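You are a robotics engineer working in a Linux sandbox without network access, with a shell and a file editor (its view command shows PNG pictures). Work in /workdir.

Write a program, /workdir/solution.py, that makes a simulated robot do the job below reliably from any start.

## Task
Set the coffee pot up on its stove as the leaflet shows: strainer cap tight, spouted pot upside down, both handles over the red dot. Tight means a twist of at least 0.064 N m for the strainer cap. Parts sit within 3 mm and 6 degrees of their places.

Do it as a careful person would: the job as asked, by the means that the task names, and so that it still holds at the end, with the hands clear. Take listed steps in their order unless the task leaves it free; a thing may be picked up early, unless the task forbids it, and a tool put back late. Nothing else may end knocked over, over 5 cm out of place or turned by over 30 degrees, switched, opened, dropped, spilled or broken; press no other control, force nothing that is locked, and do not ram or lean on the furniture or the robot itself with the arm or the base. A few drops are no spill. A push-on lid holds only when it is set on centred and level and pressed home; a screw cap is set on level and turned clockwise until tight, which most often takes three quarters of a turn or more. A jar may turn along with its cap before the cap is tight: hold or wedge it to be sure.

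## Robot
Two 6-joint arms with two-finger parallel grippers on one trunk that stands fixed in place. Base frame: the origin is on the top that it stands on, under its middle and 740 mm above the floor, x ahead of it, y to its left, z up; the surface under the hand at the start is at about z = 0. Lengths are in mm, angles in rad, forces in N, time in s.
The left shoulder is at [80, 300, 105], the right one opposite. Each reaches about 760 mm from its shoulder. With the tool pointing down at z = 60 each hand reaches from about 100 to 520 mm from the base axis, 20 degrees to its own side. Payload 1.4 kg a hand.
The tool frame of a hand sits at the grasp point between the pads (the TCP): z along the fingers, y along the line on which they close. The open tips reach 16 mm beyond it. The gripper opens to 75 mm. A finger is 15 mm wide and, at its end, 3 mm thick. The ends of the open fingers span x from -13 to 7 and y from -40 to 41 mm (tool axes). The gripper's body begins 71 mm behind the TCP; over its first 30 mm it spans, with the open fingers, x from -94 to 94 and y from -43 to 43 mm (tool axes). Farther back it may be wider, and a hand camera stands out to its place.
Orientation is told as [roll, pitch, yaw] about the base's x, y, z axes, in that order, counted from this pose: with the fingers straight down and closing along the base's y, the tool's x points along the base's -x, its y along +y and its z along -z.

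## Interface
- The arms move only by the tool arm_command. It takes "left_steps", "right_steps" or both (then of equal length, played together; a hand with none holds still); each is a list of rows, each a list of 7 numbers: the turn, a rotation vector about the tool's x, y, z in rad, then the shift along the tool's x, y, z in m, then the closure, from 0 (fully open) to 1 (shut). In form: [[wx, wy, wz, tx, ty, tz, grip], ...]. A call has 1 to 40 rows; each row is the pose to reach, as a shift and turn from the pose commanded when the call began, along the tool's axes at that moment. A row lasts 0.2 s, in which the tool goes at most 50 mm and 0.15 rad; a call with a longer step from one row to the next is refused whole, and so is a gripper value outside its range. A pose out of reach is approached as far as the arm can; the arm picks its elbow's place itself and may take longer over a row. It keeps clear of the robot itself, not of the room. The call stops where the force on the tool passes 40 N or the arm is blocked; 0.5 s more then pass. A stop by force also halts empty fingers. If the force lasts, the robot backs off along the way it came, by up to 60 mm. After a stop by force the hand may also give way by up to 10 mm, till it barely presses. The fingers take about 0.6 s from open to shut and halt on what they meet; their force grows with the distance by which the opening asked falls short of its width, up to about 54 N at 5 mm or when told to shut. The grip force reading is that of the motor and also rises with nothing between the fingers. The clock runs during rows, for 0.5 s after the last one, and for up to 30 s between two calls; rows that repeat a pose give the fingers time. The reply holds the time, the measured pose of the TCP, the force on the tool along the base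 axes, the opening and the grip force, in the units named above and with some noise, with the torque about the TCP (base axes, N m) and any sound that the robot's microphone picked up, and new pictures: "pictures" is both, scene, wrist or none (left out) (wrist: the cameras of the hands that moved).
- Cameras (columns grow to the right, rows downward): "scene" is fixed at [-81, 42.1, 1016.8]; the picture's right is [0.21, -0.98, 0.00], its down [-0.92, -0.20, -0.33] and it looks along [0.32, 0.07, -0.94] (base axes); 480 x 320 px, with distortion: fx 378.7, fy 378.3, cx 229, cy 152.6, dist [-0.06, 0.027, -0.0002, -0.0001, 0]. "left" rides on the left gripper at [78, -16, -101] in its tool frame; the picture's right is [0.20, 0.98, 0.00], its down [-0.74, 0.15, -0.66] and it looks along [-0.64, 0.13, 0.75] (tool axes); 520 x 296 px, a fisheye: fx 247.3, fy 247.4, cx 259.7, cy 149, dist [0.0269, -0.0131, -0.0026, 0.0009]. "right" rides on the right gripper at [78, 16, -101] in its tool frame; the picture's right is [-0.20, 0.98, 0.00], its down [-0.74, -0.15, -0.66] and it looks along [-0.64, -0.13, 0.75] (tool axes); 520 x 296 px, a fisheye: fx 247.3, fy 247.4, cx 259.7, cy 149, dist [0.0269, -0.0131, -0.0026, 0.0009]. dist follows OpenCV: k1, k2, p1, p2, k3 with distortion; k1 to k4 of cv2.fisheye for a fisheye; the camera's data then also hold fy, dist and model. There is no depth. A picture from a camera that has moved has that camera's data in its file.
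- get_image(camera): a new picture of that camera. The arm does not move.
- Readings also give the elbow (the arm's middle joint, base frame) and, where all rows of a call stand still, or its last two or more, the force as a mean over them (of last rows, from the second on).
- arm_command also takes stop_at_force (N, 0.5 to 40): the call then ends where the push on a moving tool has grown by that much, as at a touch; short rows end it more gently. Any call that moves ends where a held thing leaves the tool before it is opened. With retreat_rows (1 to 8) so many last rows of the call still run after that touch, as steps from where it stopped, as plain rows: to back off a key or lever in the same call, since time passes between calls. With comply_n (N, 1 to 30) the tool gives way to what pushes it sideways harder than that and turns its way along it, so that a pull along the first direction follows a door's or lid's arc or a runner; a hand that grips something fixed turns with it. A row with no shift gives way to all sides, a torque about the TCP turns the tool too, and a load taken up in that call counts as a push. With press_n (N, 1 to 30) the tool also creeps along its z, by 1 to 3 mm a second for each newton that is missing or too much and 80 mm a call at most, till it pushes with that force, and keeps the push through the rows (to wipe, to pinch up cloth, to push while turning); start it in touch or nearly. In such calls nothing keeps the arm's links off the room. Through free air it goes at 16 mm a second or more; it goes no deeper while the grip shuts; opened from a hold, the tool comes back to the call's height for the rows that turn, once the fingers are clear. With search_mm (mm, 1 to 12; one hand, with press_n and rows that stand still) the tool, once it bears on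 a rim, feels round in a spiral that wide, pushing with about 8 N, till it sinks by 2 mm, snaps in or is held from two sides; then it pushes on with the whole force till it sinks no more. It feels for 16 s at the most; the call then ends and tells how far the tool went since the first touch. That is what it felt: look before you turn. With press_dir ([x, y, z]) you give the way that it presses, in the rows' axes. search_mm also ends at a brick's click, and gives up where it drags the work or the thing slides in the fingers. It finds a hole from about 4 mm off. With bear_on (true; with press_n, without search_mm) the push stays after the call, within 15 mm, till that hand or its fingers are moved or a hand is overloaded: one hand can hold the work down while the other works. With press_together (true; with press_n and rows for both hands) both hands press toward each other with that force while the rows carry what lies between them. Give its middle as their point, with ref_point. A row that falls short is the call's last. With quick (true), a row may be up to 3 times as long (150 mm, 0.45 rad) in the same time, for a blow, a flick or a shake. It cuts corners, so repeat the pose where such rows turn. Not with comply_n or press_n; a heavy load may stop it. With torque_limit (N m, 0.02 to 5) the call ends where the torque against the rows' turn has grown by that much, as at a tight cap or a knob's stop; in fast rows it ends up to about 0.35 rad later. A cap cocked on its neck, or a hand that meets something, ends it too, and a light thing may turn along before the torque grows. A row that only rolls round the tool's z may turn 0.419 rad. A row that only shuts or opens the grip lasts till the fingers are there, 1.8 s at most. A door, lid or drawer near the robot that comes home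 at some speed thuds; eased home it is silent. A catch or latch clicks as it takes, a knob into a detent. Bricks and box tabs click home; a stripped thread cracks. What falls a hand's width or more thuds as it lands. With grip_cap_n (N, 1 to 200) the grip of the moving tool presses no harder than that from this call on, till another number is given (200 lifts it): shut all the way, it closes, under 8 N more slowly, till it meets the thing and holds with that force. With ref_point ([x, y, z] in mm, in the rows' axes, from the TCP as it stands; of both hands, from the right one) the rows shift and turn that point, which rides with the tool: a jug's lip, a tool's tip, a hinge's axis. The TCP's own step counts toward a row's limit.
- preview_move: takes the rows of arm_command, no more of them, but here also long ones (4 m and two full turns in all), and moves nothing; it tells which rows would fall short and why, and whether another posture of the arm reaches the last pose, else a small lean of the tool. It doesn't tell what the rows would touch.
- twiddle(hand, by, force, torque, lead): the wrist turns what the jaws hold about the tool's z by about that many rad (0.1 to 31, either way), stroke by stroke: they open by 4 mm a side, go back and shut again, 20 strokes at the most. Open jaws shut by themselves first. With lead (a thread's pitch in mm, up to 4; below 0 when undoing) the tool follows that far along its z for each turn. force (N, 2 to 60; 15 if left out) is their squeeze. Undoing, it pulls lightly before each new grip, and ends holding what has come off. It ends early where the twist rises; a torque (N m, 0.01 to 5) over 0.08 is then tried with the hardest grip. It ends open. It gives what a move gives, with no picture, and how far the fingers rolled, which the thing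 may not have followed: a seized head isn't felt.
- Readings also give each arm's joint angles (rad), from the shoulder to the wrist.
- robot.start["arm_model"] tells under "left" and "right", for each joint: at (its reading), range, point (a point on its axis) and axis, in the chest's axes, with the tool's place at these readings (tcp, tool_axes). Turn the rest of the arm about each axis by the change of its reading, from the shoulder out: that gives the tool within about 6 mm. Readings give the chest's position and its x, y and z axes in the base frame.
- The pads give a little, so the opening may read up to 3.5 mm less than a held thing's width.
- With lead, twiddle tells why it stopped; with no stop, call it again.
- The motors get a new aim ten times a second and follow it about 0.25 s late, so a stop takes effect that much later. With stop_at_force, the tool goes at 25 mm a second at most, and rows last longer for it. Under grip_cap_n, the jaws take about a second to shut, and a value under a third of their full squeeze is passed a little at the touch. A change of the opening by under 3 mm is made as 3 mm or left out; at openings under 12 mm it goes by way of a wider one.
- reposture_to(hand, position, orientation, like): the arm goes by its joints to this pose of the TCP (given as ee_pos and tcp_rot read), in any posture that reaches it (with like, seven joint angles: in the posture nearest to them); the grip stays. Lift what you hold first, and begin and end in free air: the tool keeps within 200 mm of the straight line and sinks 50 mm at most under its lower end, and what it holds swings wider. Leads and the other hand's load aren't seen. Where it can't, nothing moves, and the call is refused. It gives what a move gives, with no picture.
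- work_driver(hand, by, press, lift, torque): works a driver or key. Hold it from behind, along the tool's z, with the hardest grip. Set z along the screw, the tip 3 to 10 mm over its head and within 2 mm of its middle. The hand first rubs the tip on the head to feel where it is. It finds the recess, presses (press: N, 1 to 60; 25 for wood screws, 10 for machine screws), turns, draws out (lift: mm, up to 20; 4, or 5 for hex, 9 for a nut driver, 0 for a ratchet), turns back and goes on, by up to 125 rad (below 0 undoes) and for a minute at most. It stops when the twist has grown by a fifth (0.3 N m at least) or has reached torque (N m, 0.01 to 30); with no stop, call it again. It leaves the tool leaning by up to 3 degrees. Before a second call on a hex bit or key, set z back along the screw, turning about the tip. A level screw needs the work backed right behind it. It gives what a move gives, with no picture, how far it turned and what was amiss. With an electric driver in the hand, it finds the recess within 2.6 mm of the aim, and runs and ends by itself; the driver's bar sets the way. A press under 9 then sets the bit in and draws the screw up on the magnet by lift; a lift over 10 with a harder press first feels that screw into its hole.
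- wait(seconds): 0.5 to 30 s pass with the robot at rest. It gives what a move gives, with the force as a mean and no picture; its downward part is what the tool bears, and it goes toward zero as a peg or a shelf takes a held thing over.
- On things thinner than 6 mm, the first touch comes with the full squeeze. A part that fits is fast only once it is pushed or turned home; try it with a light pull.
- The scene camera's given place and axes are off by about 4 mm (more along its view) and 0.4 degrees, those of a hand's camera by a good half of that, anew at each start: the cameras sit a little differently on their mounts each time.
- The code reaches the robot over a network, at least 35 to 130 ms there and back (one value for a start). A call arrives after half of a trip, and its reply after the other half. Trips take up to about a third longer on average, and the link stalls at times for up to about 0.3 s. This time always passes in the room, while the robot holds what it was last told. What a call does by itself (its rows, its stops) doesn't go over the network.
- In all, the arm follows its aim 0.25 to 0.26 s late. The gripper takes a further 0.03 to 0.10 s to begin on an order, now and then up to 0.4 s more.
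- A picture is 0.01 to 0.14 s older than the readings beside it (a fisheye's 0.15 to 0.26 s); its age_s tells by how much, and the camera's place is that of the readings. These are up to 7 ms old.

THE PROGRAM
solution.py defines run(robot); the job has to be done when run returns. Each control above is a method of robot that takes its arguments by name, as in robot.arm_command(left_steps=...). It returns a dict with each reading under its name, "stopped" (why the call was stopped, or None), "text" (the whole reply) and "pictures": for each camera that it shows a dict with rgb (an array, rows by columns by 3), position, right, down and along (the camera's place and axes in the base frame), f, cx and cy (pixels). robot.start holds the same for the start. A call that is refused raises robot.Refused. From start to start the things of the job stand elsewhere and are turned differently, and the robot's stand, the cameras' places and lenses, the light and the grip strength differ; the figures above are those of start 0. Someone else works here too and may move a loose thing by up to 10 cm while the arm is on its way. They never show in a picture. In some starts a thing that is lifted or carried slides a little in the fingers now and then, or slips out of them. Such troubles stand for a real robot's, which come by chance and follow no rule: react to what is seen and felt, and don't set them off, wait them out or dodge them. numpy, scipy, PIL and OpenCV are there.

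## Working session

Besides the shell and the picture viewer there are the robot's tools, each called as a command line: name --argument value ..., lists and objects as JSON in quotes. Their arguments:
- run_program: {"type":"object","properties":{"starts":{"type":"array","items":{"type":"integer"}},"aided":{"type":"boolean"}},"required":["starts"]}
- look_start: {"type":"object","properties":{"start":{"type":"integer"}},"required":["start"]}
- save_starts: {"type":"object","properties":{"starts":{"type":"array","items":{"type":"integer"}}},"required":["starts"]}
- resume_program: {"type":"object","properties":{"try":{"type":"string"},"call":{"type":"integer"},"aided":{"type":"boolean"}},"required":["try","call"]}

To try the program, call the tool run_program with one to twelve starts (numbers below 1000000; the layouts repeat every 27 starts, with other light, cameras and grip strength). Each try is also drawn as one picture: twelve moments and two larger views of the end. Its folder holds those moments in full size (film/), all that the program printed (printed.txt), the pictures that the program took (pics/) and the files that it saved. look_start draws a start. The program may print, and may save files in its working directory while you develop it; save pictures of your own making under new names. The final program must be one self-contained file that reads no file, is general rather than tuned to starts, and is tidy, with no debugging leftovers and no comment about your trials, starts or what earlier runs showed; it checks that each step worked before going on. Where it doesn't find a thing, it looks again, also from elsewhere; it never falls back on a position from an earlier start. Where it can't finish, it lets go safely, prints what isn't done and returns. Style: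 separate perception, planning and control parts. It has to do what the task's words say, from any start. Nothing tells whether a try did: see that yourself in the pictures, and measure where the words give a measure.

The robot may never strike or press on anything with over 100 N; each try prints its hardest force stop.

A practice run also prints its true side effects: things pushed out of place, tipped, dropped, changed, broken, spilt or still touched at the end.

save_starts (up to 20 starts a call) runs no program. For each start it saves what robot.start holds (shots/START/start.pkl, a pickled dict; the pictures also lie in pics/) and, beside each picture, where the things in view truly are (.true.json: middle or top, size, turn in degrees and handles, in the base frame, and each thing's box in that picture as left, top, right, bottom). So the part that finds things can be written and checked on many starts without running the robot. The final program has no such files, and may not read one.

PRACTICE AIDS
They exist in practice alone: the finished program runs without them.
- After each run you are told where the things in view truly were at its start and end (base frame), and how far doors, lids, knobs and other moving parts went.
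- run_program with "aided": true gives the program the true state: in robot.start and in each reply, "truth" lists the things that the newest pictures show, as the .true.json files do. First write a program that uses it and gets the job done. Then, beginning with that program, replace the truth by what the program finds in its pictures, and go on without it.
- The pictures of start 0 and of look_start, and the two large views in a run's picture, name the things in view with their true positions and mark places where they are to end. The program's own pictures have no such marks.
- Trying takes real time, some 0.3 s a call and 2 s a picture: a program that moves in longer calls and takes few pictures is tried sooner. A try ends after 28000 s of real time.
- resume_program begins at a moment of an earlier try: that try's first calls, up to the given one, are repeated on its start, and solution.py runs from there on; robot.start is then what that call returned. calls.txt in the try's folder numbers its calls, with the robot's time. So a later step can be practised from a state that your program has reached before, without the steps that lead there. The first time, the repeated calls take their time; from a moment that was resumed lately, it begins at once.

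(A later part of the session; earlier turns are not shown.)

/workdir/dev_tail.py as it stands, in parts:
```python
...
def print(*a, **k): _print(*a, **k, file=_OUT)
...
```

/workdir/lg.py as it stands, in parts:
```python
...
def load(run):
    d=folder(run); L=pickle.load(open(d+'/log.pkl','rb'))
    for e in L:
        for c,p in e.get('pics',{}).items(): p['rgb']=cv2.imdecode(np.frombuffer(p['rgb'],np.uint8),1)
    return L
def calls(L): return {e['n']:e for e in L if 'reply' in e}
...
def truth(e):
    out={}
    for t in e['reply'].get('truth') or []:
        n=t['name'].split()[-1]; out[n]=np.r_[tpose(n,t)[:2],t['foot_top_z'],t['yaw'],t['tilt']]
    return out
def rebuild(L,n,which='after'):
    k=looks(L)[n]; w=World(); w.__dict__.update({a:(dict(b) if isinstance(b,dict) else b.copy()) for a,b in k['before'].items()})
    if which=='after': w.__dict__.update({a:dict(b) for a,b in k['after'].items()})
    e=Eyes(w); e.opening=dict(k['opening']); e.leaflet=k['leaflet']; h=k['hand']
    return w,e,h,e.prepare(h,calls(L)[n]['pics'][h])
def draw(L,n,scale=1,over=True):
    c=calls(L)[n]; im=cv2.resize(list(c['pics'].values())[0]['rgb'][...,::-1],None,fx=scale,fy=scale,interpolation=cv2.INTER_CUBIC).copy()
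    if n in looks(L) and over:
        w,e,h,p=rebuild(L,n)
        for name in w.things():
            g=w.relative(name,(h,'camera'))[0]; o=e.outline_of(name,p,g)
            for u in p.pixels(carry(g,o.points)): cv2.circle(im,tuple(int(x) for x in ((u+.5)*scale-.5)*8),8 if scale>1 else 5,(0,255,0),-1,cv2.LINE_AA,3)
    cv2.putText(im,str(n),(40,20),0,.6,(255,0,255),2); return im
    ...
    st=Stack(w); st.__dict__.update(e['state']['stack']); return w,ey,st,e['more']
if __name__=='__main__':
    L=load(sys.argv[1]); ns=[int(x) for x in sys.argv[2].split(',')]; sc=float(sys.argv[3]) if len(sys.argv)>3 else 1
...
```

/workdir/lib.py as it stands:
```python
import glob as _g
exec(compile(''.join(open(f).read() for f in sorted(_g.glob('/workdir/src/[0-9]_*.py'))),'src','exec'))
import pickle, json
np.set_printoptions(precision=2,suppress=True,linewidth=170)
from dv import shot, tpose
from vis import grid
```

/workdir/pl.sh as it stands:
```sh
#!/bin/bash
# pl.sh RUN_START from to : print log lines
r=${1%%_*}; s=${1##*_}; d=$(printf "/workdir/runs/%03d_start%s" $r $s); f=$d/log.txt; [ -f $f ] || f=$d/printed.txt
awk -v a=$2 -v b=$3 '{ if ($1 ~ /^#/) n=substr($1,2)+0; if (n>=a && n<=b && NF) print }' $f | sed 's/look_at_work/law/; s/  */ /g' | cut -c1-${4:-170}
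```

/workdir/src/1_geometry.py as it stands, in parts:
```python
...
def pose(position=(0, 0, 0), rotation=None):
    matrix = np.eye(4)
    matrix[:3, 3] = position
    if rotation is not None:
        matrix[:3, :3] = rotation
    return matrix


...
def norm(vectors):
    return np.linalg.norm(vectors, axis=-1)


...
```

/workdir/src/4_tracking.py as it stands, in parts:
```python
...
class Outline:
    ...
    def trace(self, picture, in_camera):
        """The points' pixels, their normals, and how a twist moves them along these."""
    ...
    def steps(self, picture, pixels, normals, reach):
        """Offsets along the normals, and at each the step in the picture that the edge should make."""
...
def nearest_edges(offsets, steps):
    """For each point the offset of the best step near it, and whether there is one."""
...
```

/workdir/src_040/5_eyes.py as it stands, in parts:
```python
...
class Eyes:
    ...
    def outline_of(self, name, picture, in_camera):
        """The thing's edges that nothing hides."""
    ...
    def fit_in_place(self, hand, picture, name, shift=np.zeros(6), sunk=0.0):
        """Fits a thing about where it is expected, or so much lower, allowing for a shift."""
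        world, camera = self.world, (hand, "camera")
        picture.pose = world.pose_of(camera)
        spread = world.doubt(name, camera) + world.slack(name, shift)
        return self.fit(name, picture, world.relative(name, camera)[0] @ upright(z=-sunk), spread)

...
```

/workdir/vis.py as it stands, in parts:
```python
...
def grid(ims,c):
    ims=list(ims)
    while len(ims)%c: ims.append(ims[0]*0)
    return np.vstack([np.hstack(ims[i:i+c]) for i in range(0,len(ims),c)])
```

run_program --starts '[30,40,42,46,47,62]' --aided true

```text
start 30: the program ran to its end; ended at 420 s after 131 calls; force stops 0; side effects: none; picture: runs/041_start30/film.png
truly, at the start (base frame, mm): spirit stove middle [357.0, 209.0, 34.0], turned -119.0 degrees; brass burner middle [321.0, -8.0, 12.0], turned -66.0 degrees; water boiler middle [120.0, 145.0, 30.0], turned -69.0 degrees; coffee basket middle [196.0, 342.0, 34.0], turned -144.0 degrees; spouted pot middle [262.0, -189.0, 30.0], turned -119.0 degrees; strainer cap middle [346.0, 411.0, 6.0], turned 28.0 degrees; leaflet middle [569.0, 206.0, 133.0], turned -88.0 degrees
truly, at the end (base frame, mm): spirit stove middle [357.0, 209.0, 34.0], turned -119.0 degrees; brass burner middle [321.0, -8.0, 12.0], turned -66.0 degrees; water boiler middle [130.0, 94.0, 30.0], turned -133.0 degrees; coffee basket middle [231.0, 367.0, 34.0], turned 165.0 degrees; spouted pot middle [262.0, -189.0, 30.0], turned -119.0 degrees; strainer cap middle [346.0, 411.0, 6.0], turned 28.0 degrees; leaflet middle [569.0, 206.0, 133.0], turned -88.0 degrees
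burner setup trouble no hand can move the burner to where it has to go; [0/0] UP #34; basket dropped #44 [86/88][87/90][0/0] UP #96; boiler dropped #106 [90/90][0/0] UP #130; END ['the burner in its ring'] 1 troubles

start 40: the program ran to its end; ended at 413 s after 129 calls; force stops 0; side effects: none; picture: runs/041_start40/film.png
truly, at the start (base frame, mm): spirit stove middle [311.0, 189.0, 34.0], turned 75.0 degrees; brass burner middle [379.0, 50.0, 12.0], turned -51.0 degrees; water boiler middle [129.0, 467.0, 30.0], turned 166.0 degrees; coffee basket middle [277.0, 350.0, 34.0], turned 89.0 degrees; spouted pot middle [283.0, -92.0, 30.0], turned 47.0 degrees; strainer cap middle [7.0, 172.0, 6.0], turned -43.0 degrees; leaflet middle [573.0, 175.0, 133.0], turned -88.0 degrees
truly, at the end (base frame, mm): spirit stove middle [311.0, 189.0, 34.0], turned 75.0 degrees; brass burner middle [379.0, 50.0, 12.0], turned -51.0 degrees; water boiler middle [113.0, 599.0, 30.0], turned -123.0 degrees; coffee basket middle [149.0, 69.0, 34.0], turned -130.0 degrees; spouted pot middle [283.0, -92.0, 30.0], turned 47.0 degrees; strainer cap middle [7.0, 172.0, 6.0], turned -43.0 degrees
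burner setup trouble no hand can move the burner to where it has to go; [0/0] UP #39; basket dropped #47 [180/18][111/111][0/0] UP #100; boiler dropped #109 [0/180] UP #128; END ['the burner in its ring'] 1 troubles

start 42: the program ran to its end; ended at 499 s after 152 calls; force stops 0; side effects: none; picture: runs/041_start42/film.png
truly, at the start (base frame, mm): spirit stove middle [240.0, 9.0, 34.0], turned 2.0 degrees; brass burner middle [294.0, -153.0, 12.0], turned 13.0 degrees; water boiler middle [251.0, 296.0, 30.0], turned 124.0 degrees; coffee basket middle [466.0, 351.0, 34.0], turned -77.0 degrees; spouted pot middle [386.0, -31.0, 30.0], turned 109.0 degrees; strainer cap middle [383.0, 176.0, 6.0], turned 106.0 degrees; leaflet middle [591.0, 26.0, 133.0], turned -79.0 degrees
truly, at the end (base frame, mm): spirit stove middle [173.0, 23.0, 34.0], turned 2.0 degrees; brass burner middle [294.0, -153.0, 12.0], turned 13.0 degrees; water boiler middle [225.0, 185.0, 21.0], turned -157.0 degrees; coffee basket middle [276.0, 140.0, 34.0], turned -82.0 degrees; spouted pot middle [386.0, -31.0, 30.0], turned 109.0 degrees; strainer cap middle [383.0, 176.0, 6.0], turned 106.0 degrees; leaflet middle [591.0, 26.0, 133.0], turned -79.0 degrees
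burner setup trouble no hand can move the burner to where it has to go; [0/0] UP #25; basket dropped #34 [180/180][111/111][179/180][111/111][0/0] UP #124; boiler dropped #132 [90/90](the boiler has been moved)[12/90](the boiler has been moved)[0/90] UP #151; END ['the burner in its ring'] 3 troubles

start 46: the program ran to its end; ended at 347 s after 96 calls; force stops 0; side effects: none; picture: runs/041_start46/film.png
truly, at the start (base frame, mm): spirit stove middle [180.0, 6.0, 34.0], turned 132.0 degrees; brass burner middle [357.0, -44.0, 12.0], turned -1.0 degrees; water boiler middle [353.0, 99.0, 30.0], turned 19.0 degrees; coffee basket middle [358.0, 337.0, 34.0], turned 75.0 degrees; spouted pot middle [293.0, -202.0, 30.0], turned -39.0 degrees; strainer cap middle [219.0, 181.0, 6.0], turned -58.0 degrees; leaflet middle [574.0, 17.0, 133.0], turned -81.0 degrees
truly, at the end (base frame, mm): spirit stove middle [138.0, -57.0, 34.0], turned 137.0 degrees; brass burner middle [357.0, -44.0, 12.0], turned -1.0 degrees; water boiler middle [403.0, 129.0, 24.0], turned 29.0 degrees; coffee basket middle [358.0, 337.0, 34.0], turned 75.0 degrees; spouted pot middle [293.0, -202.0, 30.0], turned -39.0 degrees; strainer cap middle [219.0, 181.0, 6.0], turned -58.0 degrees; leaflet middle [575.0, 17.0, 133.0], turned -81.0 degrees
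burner setup trouble the burner is not where it was; [0/0] UP #29; basket setup trouble the basket is not where it was; [0/0] UP #34; boiler dropped #42 [32/32](the boiler has been moved)[86/32](the boiler has been moved)[82/32](no hand can move the boiler to w)[82/32](no hand can move the boiler to w)[82/32](no hand can move the boiler to w)[82/32](no hand can move the boiler to w)[82/32](no hand can move the boiler to w) FAILED; END ['every part upright'] 9 troubles

start 47: the program ran to its end; ended at 368 s after 107 calls; force stops 0; side effects: none; picture: runs/041_start47/film.png
truly, at the start (base frame, mm): spirit stove middle [193.0, 91.0, 34.0], turned -160.0 degrees; brass burner middle [316.0, -103.0, 12.0], turned 171.0 degrees; water boiler middle [220.0, 241.0, 30.0], turned -42.0 degrees; coffee basket middle [344.0, 112.0, 34.0], turned 43.0 degrees; spouted pot middle [177.0, -90.0, 30.0], turned 71.0 degrees; strainer cap middle [400.0, 321.0, 6.0], turned 112.0 degrees; leaflet middle [572.0, -31.0, 133.0], turned -77.0 degrees
truly, at the end (base frame, mm): spirit stove middle [193.0, 91.0, 34.0], turned -160.0 degrees; brass burner middle [316.0, -103.0, 12.0], turned 171.0 degrees; water boiler middle [228.0, 249.0, 24.0], turned -27.0 degrees; coffee basket middle [342.0, 179.0, 34.0], turned 99.0 degrees; spouted pot middle [177.0, -90.0, 30.0], turned 71.0 degrees; strainer cap middle [400.0, 321.0, 6.0], turned 112.0 degrees
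burner setup trouble no hand can move the burner to where it has to go; [0/0] UP #24; basket dropped #33 [111/111](the basket has been moved)[103/111][90/90][0/0] UP #105; boiler setup trouble the boiler is not where it was; [0/32] UP #106; END ['the burner in its ring'] 3 troubles

start 62: the program ran to its end; ended at 285 s after 86 calls; force stops 0; side effects: none; picture: runs/041_start62/film.png
truly, at the start (base frame, mm): spirit stove middle [226.0, 20.0, 34.0], turned 89.0 degrees; brass burner middle [138.0, 192.0, 12.0], turned -25.0 degrees; water boiler middle [361.0, -37.0, 30.0], turned 59.0 degrees; coffee basket middle [37.0, -115.0, 34.0], turned -170.0 degrees; spouted pot middle [244.0, 251.0, 30.0], turned -114.0 degrees; strainer cap middle [76.0, 99.0, 6.0], turned -5.0 degrees
truly, at the end (base frame, mm): spirit stove middle [226.0, 20.0, 34.0], turned 89.0 degrees; brass burner middle [138.0, 192.0, 12.0], turned -25.0 degrees; water boiler middle [347.0, -26.0, 30.0], turned -116.0 degrees; coffee basket middle [28.0, -93.0, 34.0], turned 179.0 degrees; spouted pot middle [244.0, 251.0, 30.0], turned -114.0 degrees; strainer cap middle [76.0, 99.0, 6.0], turned -5.0 degrees
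burner setup trouble the burner is not where it was; [0/0] UP #38; basket dropped #46 [0/0] UP #50; boiler dropped #58 [32/32][0/0] UP #85; END ['the burner in its ring'] 1 troubles
```

```bash
cd /workdir && ls runs | tail -7 && ./pl.sh 41_46 22 34 170; echo; ./pl.sh 41_62 32 38 170; echo; ./pl.sh 41_47 100 107 170
```

```text
040_start68
041_start30
041_start40
041_start42
041_start46
041_start47
041_start62
#22 sightings r burner | bur 1.00/48/1 pot 0.74/86/2 
#23 sightings r burner | bur 1.00/48/1 sto 0.94/82/1 pot 0.56/55/1 
#24 sightings r boiler | boi 0.79/88/10 bur 1.00/48/2 pot 0.61/60/0 
#25 sightings r boiler | boi 0.76/88/5 sto 0.93/111/1 bur 1.00/48/0 
#26 watch r burner | bur 0.90/48/0 sto 0.82/79/2 boi 0.33/24/0 boi 0.33/24/0 cap 0.50/14/2 pot 1.00/19/0 
#27 watch r burner | bur 0.75/48/1 sto 0.62/47/2 boi 0.71/24/3 
#28 watch r burner | sto 0.60/15/1 boi 0.46/24/3 boi 0.46/24/3 NOT SEEN {'burner'} 
#28 TROUBLE ('the burner is not where it was',) __init__<check<reach_for<take<stand_aside<experiment
#31 watch l basket | bas 0.75/84/0 boi 1.00/18/2 
#32 watch l basket | bas 0.67/84/4 
#33 watch l basket | bas 0.49/84/4 bas 0.52/84/1 NOT SEEN {'basket'} 
#33 TROUBLE ('the basket is not where it was',) __init__<check<reach_for<take<experiment<run

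#32 sightings l burner | bur 1.00/48/1 sto 0.98/94/1 boi 0.26/42/1 boi 0.26/42/1 cap 0.53/32/1 
#35 watch r burner | bur 0.83/48/1 cap 0.67/64/1 pot 0.56/88/2 
#36 watch r burner | bur 0.63/48/3 cap 0.70/64/2 pot 1.00/24/3 
#37 watch r burner | bur 0.16/48/1 cap 0.28/64/1 cap 0.28/64/1 pot 1.00/24/1 NOT SEEN {'burner'} 
#37 TROUBLE ('the burner is not where it was',) __init__<check<reach_for<take<stand_aside<experiment

#104 sightings l basket | bas 0.88/85/1 bas 0.92/85/1 bas 0.19/85/17 bas 0.18/85/16 bas 0.12/50/17 bas 0.40/50/32 bas 0.19/96/15 bas 0.17/96/19 bas 0.29/98/4 bas 0.33/98/
#105 sightings l basket | bas 1.00/86/2 bas 1.00/86/2 bas 0.05/96/30 bas 0.28/96/32 bas 0.18/88/26 bas 0.18/88/14 bas 0.06/33/10 bas 0.24/33/13 bas 0.24/46/15 bas 0.17/46
#106 watch l boiler | boi 0.03/88/0 boi 0.18/78/6 sto 0.90/79/1 cap 0.95/64/4 NOT SEEN {'boiler'} 
#106 TROUBLE ('the boiler is not where it was',) __init__<check<reach_for<take<experiment<run
FINAL bur 226.1/0/y-0/t0 boi 164.7/-34/y133/t32 bas 152.0/0/y-0/t0 cap 290.6/0/y-0/t0 pot 206.2/0/y-129/t0 calls 106
END ['the burner in its ring']
```

```bash
cd /workdir && cat > mg.py <<'E'
# python3 mg.py RUN_START:n ... : sheet of looks from several runs
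exec(open('lg.py').read().split("if __name__")[0])
Ls={}; ims=[]
for a in sys.argv[1:]:
    r,n=a.split(':')
    if r not in Ls: Ls[r]=load(r)
    for k in n.split(','):
        im=draw(Ls[r],int(k),1); cv2.putText(im,r,(100,20),0,.6,(255,0,255),2); ims.append(im)
cv2.imwrite('v/a.png',grid(ims,3))
E
python3 mg.py 41_46:27,28,33 41_62:35,36,37 41_47:106 41_46:32; python3 - <<'E'
exec(open('/workdir/lg.py').read().split("if __name__")[0])
L=load('41_47'); last=None
for n,e in calls(L).items():
    t=truth(e).get('boiler')
    if t is not None and (last is None or abs(t-last).max()>2): print(n,e['where'],t.round()); last=t
E
```

```text
1 searches<complete [198. 261.   0.  60. -42.   0.]
33  [195. 261.   0.  60. -22.   0.]
65 reach_for<take<stand_aside [201. 263. -34.  82. -27.  32.]
```

View /workdir/v/a.png

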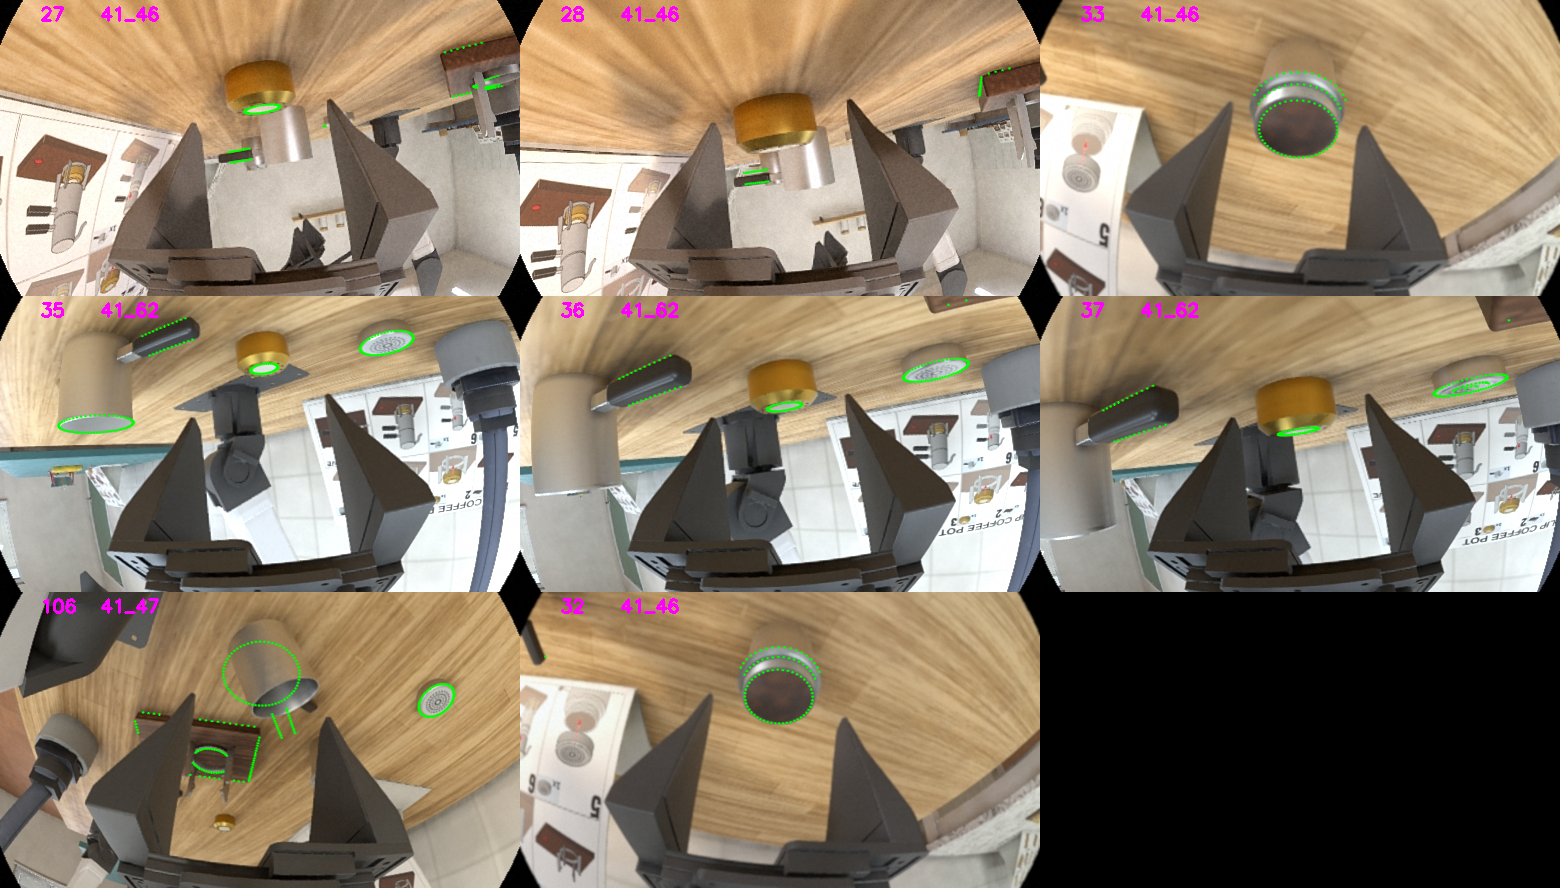

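```bash
cd /workdir && cat > t_e.py <<'E'
# per-edge support: python3 t_e.py name RUN_START:n,n ...
exec(open('lg.py').read().split("if __name__")[0])
name=sys.argv[1]
for a in sys.argv[2:]:
    r,ns=a.split(':'); L=load(r)
    for n in map(int,ns.split(',')):
        w,e,h,p=rebuild(L,n,'before'); f=e.fit_in_place(h,p,name)
        if f is None: print(r,n,None); continue
        o=e.outline_of(name,p,f.pose); px,nm,sl=o.trace(p,f.pose); off,st=o.steps(p,px,nm,3); m,ok=nearest_edges(off,st)
        print(r,n,'sup %.2f d%.0f'%(f.support,norm(f.pose[:3,3])),' | '.join('g%d n%d found %d met %d med %.1f step %.1f'%(g,(o.groups==g).sum(),ok[o.groups==g].sum(),(abs(m[o.groups==g])<.8).sum(),np.median(m[(o.groups==g)&ok]) if ((o.groups==g)&ok).any() else 9,np.median(st[o.groups==g].max(1))) for g in np.unique(o.groups)))
E
python3 t_e.py basket 41_46:31,32,33 40_68:70,71,72 40_58:69,70,71
python3 - <<'E'
import glob,re
from collections import defaultdict
import numpy as np
S=defaultdict(list)
for d in glob.glob('/workdir/runs/0[34][0-9]_start*/log.txt'):
    if int(d.split('/')[-2][:3]) not in (39,40,41): continue
    for l in open(d):
        m=re.match(r'#\d+ (watch|grip|lift|look_at_work|leave_on_stove|look) [lr] (\w+)\S* \| (\w+) ([\d.]+)/(\d+)',l)
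        if m and m.group(2)[:3]==m.group(3): S[m.group(1),m.group(2)].append(float(m.group(4)))
for k in sorted(S): print(k,len(S[k]),np.percentile(S[k],[2,5,10,50]).round(2))
E
```

```text
41_46 31 sup 0.75 d259 g0 n48 found 48 met 28 med 0.6 step 13.4 | g1 n18 found 18 met 18 med -0.0 step 13.2 | g2 n18 found 17 met 17 med -0.1 step 11.8
41_46 32 sup 0.67 d211 g0 n48 found 48 met 21 med 0.9 step 15.6 | g1 n18 found 18 met 18 med -0.3 step 13.8 | g2 n18 found 18 met 15 med -0.2 step 13.5
41_46 33 sup 0.49 d188 g0 n48 found 37 met 20 med 0.7 step 19.7 | g1 n18 found 18 met 8 med -0.6 step 13.9 | g2 n18 found 16 met 12 med 0.1 step 13.6
40_68 70 sup 0.93 d211 g0 n48 found 48 met 48 med -0.4 step 35.0 | g1 n19 found 19 met 19 med 0.1 step 12.5 | g2 n20 found 16 met 14 med 0.3 step 10.9
40_68 71 sup 0.89 d187 g0 n48 found 48 met 48 med -0.0 step 26.8 | g1 n18 found 18 met 18 med 0.4 step 13.6 | g2 n20 found 18 met 10 med -0.2 step 10.7
40_68 72 sup 0.84 d184 g0 n48 found 48 met 48 med 0.0 step 26.1 | g1 n18 found 18 met 17 med 0.3 step 13.2 | g2 n20 found 16 met 7 med 0.0 step 8.5
40_58 69 sup 0.80 d183 g0 n48 found 48 met 40 med -0.1 step 23.0 | g1 n19 found 19 met 19 med -0.1 step 14.2 | g2 n20 found 18 met 10 med -0.5 step 11.8
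40_58 70 sup 0.85 d182 g0 n48 found 48 met 45 med -0.0 step 23.0 | g1 n19 found 19 met 19 med -0.0 step 14.4 | g2 n20 found 17 met 10 med -0.4 step 12.5
40_58 71 sup 0.85 d180 g0 n48 found 48 met 47 med -0.1 step 21.2 | g1 n19 found 19 met 19 med -0.1 step 14.5 | g2 n20 found 17 met 8 med -0.6 step 12.3
('grip', 'basket') 39 [0.31 0.51 0.65 0.84]
('grip', 'boiler') 43 [0.54 0.58 0.59 0.93]
('grip', 'burner') 25 [0.95 1.   1.   1.  ]
('grip', 'cap') 25 [0.74 0.8  0.83 1.  ]
('grip', 'pot') 31 [0.38 0.73 0.83 0.96]
('leave_on_stove', 'basket') 23 [0.76 0.78 0.78 0.87]
('leave_on_stove', 'boiler') 32 [0.79 0.83 0.9  1.  ]
('leave_on_stove', 'burner') 23 [1. 1. 1. 1.]
('leave_on_stove', 'cap') 23 [0.85 0.86 0.89 0.98]
('leave_on_stove', 'pot') 25 [0.73 0.85 0.89 0.98]
('lift', 'basket') 33 [0.23 0.49 0.6  0.85]
('lift', 'boiler') 31 [0.3  0.52 0.6  0.96]
('lift', 'burner') 25 [0.98 1.   1.   1.  ]
('lift', 'cap') 25 [0.86 0.88 0.94 1.  ]
('lift', 'pot') 29 [0.32 0.57 0.72 1.  ]
('look', 'cap') 198 [0.86 0.9  0.93 0.98]
('look_at_work', 'basket') 238 [0.73 0.75 0.77 0.87]
('look_at_work', 'boiler') 163 [0.28 0.42 0.55 0.88]
('look_at_work', 'burner') 245 [1. 1. 1. 1.]
('look_at_work', 'cap') 117 [0.5  0.89 0.92 1.  ]
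('look_at_work', 'pot') 188 [0.48 0.65 0.76 0.89]
('watch', 'basket') 119 [0.36 0.44 0.56 0.8 ]
('watch', 'boiler') 80 [0.11 0.28 0.41 0.91]
('watch', 'burner') 54 [0.64 0.8  0.98 1.  ]
('watch', 'cap') 120 [0.66 0.72 0.74 0.96]
('watch', 'pot') 51 [0.7  0.78 0.85 0.94]
```

```bash
cd /workdir && ./pl.sh 41_42 132 152 110; ./pl.sh 41_46 42 96 110; ./pl.sh 41_40 109 128 110
```

```text
#132 STOP/SOUND None ['heard: thud'] 
#135 sightings l boiler | boi 0.64/32/20 boi 0.76/31/19 boi 0.33/55/30 boi 0.42/55/26 sto 0.98/106/1 bas 0.71/
#136 sightings l boiler | boi 0.40/58/0 boi 0.47/54/6 boi 0.40/72/4 boi 0.35/72/3 boi 0.04/52/3 boi 0.10/52/2 
#137 sightings l boiler | boi 0.71/24/0 boi 0.83/24/1 boi 0.42/65/5 boi 0.36/68/8 boi 0.35/80/4 boi 0.34/75/6 
#139 sightings r boiler | boi 0.54/67/1 boi 0.51/67/13 boi 0.19/21/3 boi 0.14/21/2 boi 0.03/80/1 boi 0.03/80/1
#140 sightings r boiler | boi 0.10/31/1 boi 0.24/31/4 boi 0.25/55/1 boi 0.28/56/2 boi 0.35/34/4 boi 0.81/26/8 
#141 sightings r boiler | boi 0.21/48/11 boi 0.26/48/8 boi 0.03/42/1 boi 0.44/42/39 bas 0.79/57/1 NOT SEEN {'b
#147 sightings l boiler | boi 0.27/88/19 boi 0.50/88/23 boi 0.42/24/0 boi 0.11/28/1 boi 0.35/88/4 boi 0.45/88/
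#148 sightings l boiler | boi 0.34/80/16 boi 0.40/82/19 boi 0.20/86/14 boi 0.31/82/15 boi 0.60/25/1 boi 0.80/2
#148 checkpoint right
#149 watch l boiler | boi 0.41/52/1 sto 0.97/72/3 bas 0.76/87/6 cap 0.72/25/1 
#150 watch l boiler | boi 0.28/52/1 boi 0.23/86/1 boi 0.28/85/15 boi 0.42/38/3 boi 0.92/25/6 boi 0.44/18/10 bo
#150 TROUBLE ('the boiler has been moved',) watch<check<reach_for<take<stand_aside<right_toppled
#150 checkpoint right
#151 watch l boiler | boi 0.72/40/1 boi 0.50/37/4 boi 0.06/34/0 boi 0.14/29/3 boi 0.35/74/7 boi 0.52/74/5 boi 
#151 TROUBLE ('the boiler has been moved',) watch<check<reach_for<take<stand_aside<right_toppled
FINAL bur 225.9/0/y0/t0 boi 201.6/-20/y-159/t90 bas 171.4/0/y-0/t0 cap 277.9/0/y0/t0 pot 248.4/0/y107/t0 calls
END ['the burner in its ring']
#45 sightings l boiler | boi 0.19/77/2 boi 0.21/79/17 boi 0.19/88/3 boi 0.21/88/5 boi 0.37/87/2 boi 0.40/87/3 
#46 sightings l boiler | boi 0.22/41/5 boi 0.22/41/3 boi 0.43/23/5 boi 0.38/24/4 boi 0.31/26/3 boi 0.19/27/3 b
#47 sightings l boiler | boi 0.16/38/1 boi 0.10/35/1 boi 0.09/11/1 boi 0.08/13/0 boi 0.11/37/0 boi 0.09/37/0 b
#50 sightings r boiler | boi 0.29/24/1 boi 0.35/23/3 boi 0.21/36/3 boi 0.17/37/3 boi 0.24/33/6 boi 0.22/33/5 b
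#51 sightings r boiler | boi 0.22/27/0 boi 0.30/27/0 boi 0.58/24/2 boi 0.46/24/1 boi 0.30/20/0 boi 0.30/20/0 b
#52 sightings r boiler | boi 0.41/22/2 boi 0.45/22/1 boi 0.40/47/3 boi 0.48/46/2 boi 0.24/26/2 boi 0.50/26/6 b
#59 scan_spot r | 
#60 sightings r boiler | boi 0.43/25/3 boi 0.46/28/25 boi 0.13/37/2 boi 0.16/39/0 boi 0.50/24/0 boi 0.50/24/1 
#61 sightings r boiler | boi 0.23/88/8 boi 0.19/88/16 boi 0.11/28/3 boi 0.15/27/3 boi 0.19/82/4 boi 0.12/83/4 
#62 sightings r boiler | boi 0.10/29/0 boi 0.14/28/0 boi 0.17/29/0 boi 0.17/29/0 boi 0.00/62/0 boi 0.02/60/1 b
#64 scan_spot l | sto 0.67/12/2 bur 1.00/48/5 bas 0.93/43/1 pot 0.92/88/2 
#65 scan_spot l | sto 0.62/13/0 bur 0.94/48/1 bas 0.93/42/0 pot 0.93/88/1 
#67 scan_spot r | bur 1.00/48/0 cap 1.00/37/2 
#68 scan_spot r | 
#69 sightings r boiler | boi 0.10/29/0 boi 0.14/28/0 boi 0.07/29/0 boi 0.15/27/0 boi 0.02/65/4 boi 0.06/65/3 b
#70 sightings r boiler | boi 0.24/47/1 boi 0.33/47/0 boi 0.03/72/1 boi 0.12/72/5 boi 0.03/78/2 boi 0.04/78/7 N
#71 sightings r boiler | boi 0.29/61/13 boi 0.45/63/22 boi 0.00/19/0 boi 0.00/19/0 boi 0.10/20/1 boi 0.00/27/0
#73 scan_spot r | 
#74 scan_spot r | 
#76 scan_spot l | sto 0.92/140/1 bur 1.00/45/4 bas 1.00/90/2 cap 0.89/64/0 
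#77 sightings l boiler | boi 0.35/43/1 boi 0.34/44/1 boi 0.19/36/4 boi 0.14/35/9 boi 0.16/87/2 boi 0.40/87/15 
#78 sightings l boiler | boi 0.24/29/0 boi 0.29/28/0 boi 0.00/12/0 boi 0.23/13/2 boi 0.00/19/2 boi 0.05/19/2 s
#79 sightings l boiler | boi 0.08/25/0 boi 0.26/19/2 boi 0.25/12/1 boi 0.27/11/3 boi 0.00/11/0 boi 0.08/12/0 b
#82 sightings r boiler | boi 0.31/29/0 boi 0.31/29/0 boi 0.35/23/1 boi 0.43/23/1 boi 0.14/25/1 boi 0.25/24/1 b
#83 sightings r boiler | boi 0.24/41/5 boi 0.18/41/4 boi 0.38/26/1 boi 0.42/26/1 boi 0.28/66/10 boi 0.60/59/32
#84 sightings r boiler | boi 0.45/79/4 boi 0.50/78/6 boi 0.35/88/3 boi 0.57/88/25 boi 0.24/41/6 boi 0.32/38/5 
#86 scan_spot l | bur 1.00/15/1 bas 0.88/42/0 
#87 sightings l boiler | boi 0.20/88/1 boi 0.32/88/1 boi 0.20/88/19 boi 0.28/88/12 boi 0.84/88/5 boi 0.90/88/5
#88 sightings l boiler | boi 0.41/49/11 boi 0.49/49/8 boi 0.24/49/5 boi 0.51/49/16 bur 1.00/34/1 bas 1.00/91/1
#89 sightings l boiler | boi 0.23/88/2 boi 0.93/88/46 boi 0.42/24/1 boi 0.46/24/1 boi 0.92/88/5 boi 0.94/88/4 
#89 checkpoint right
#90 watch l boiler | boi 0.80/66/1 bas 0.95/91/2 cap 1.00/18/0 
#91 watch l boiler | boi 0.77/64/1 bas 0.93/92/0 cap 0.87/15/0 
#92 watch l boiler | boi 0.26/57/7 boi 0.32/60/6 boi 0.42/36/17 boi 0.56/32/8 bas 0.89/92/0 
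#92 TROUBLE ('the boiler has been moved',) watch<check<reach_for<take<stand_aside<right_toppled
#93 checkpoint right
#95 watch r boiler | boi 0.33/78/7 boi 0.06/81/7 boi 0.12/81/10 boi 0.30/88/3 boi 0.31/88/21 boi 0.62/24/2 boi
#95 TROUBLE ('the boiler has been moved',) watch<check<reach_for<take<stand_aside<right_toppled
#95 checkpoint right
#95 TROUBLE ('no hand can move the boiler to where it has to go',) plan_transfer<stand_aside<right_toppled<_ri
#95 checkpoint right
#95 TROUBLE ('no hand can move the boiler to where it has to go',) plan_transfer<stand_aside<right_toppled<_ri
#95 checkpoint right
#95 TROUBLE ('no hand can move the boiler to where it has to go',) plan_transfer<stand_aside<right_toppled<_ri
#95 checkpoint right
#95 TROUBLE ('no hand can move the boiler to where it has to go',) plan_transfer<stand_aside<right_toppled<_ri
#95 checkpoint right
#95 TROUBLE ('no hand can move the boiler to where it has to go',) plan_transfer<stand_aside<right_toppled<_ri
FINAL bur 205.1/0/y-0/t0 boi 290.5/-32/y-108/t32 bas 456.9/0/y-0/t0 cap 261.0/0/y0/t0 pot 176.3/0/y-176/t0 cal
END ['every part upright']
#112 sightings l boiler | boi 0.00/18/3 boi 0.00/22/1 sto 0.78/41/0 NOT SEEN {'boiler'} 
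#113 sightings l boiler | boi 0.38/88/1 boi 0.49/88/3 NOT SEEN {'boiler'} 
#114 sightings l boiler | boi 0.41/32/3 boi 0.50/32/0 boi 0.31/29/2 boi 0.48/29/3 boi 0.21/19/1 boi 0.28/18/1 
#117 sightings l boiler | boi 0.06/84/6 boi 0.26/83/37 boi 0.21/24/9 boi 0.50/24/1 boi 0.14/14/2 boi 0.21/14/5
#118 sightings l boiler | NOT SEEN {'boiler'} 
#119 sightings l boiler | boi 0.28/51/2 boi 0.28/52/4 boi 0.21/47/3 boi 0.10/52/2 boi 0.12/24/5 boi 0.50/24/4 
#126 scan_spot l | 
#127 sightings l boiler | boi 0.87/79/2 boi 0.91/79/1 boi 0.06/34/0 boi 0.08/36/0 boi 0.40/75/1 boi 0.84/77/18
#128 sightings l boiler | boi 0.80/88/6 boi 0.82/88/6 boi 0.21/88/2 boi 0.77/88/10 boi 0.23/77/9 boi 0.32/77/5
FINAL bur 139.3/0/y-0/t0 boi 488.8/0/y162/t180 bas 185.3/0/y0/t0 cap 298.5/0/y-0/t0 pot 272.8/0/y-28/t0 calls 
END ['the burner in its ring']
```

```bash
cd /workdir && python3 mg.py 41_42:135,136,147,148,149,150 41_46:45,46,87,91,92,95
```

```text
(no output)
```

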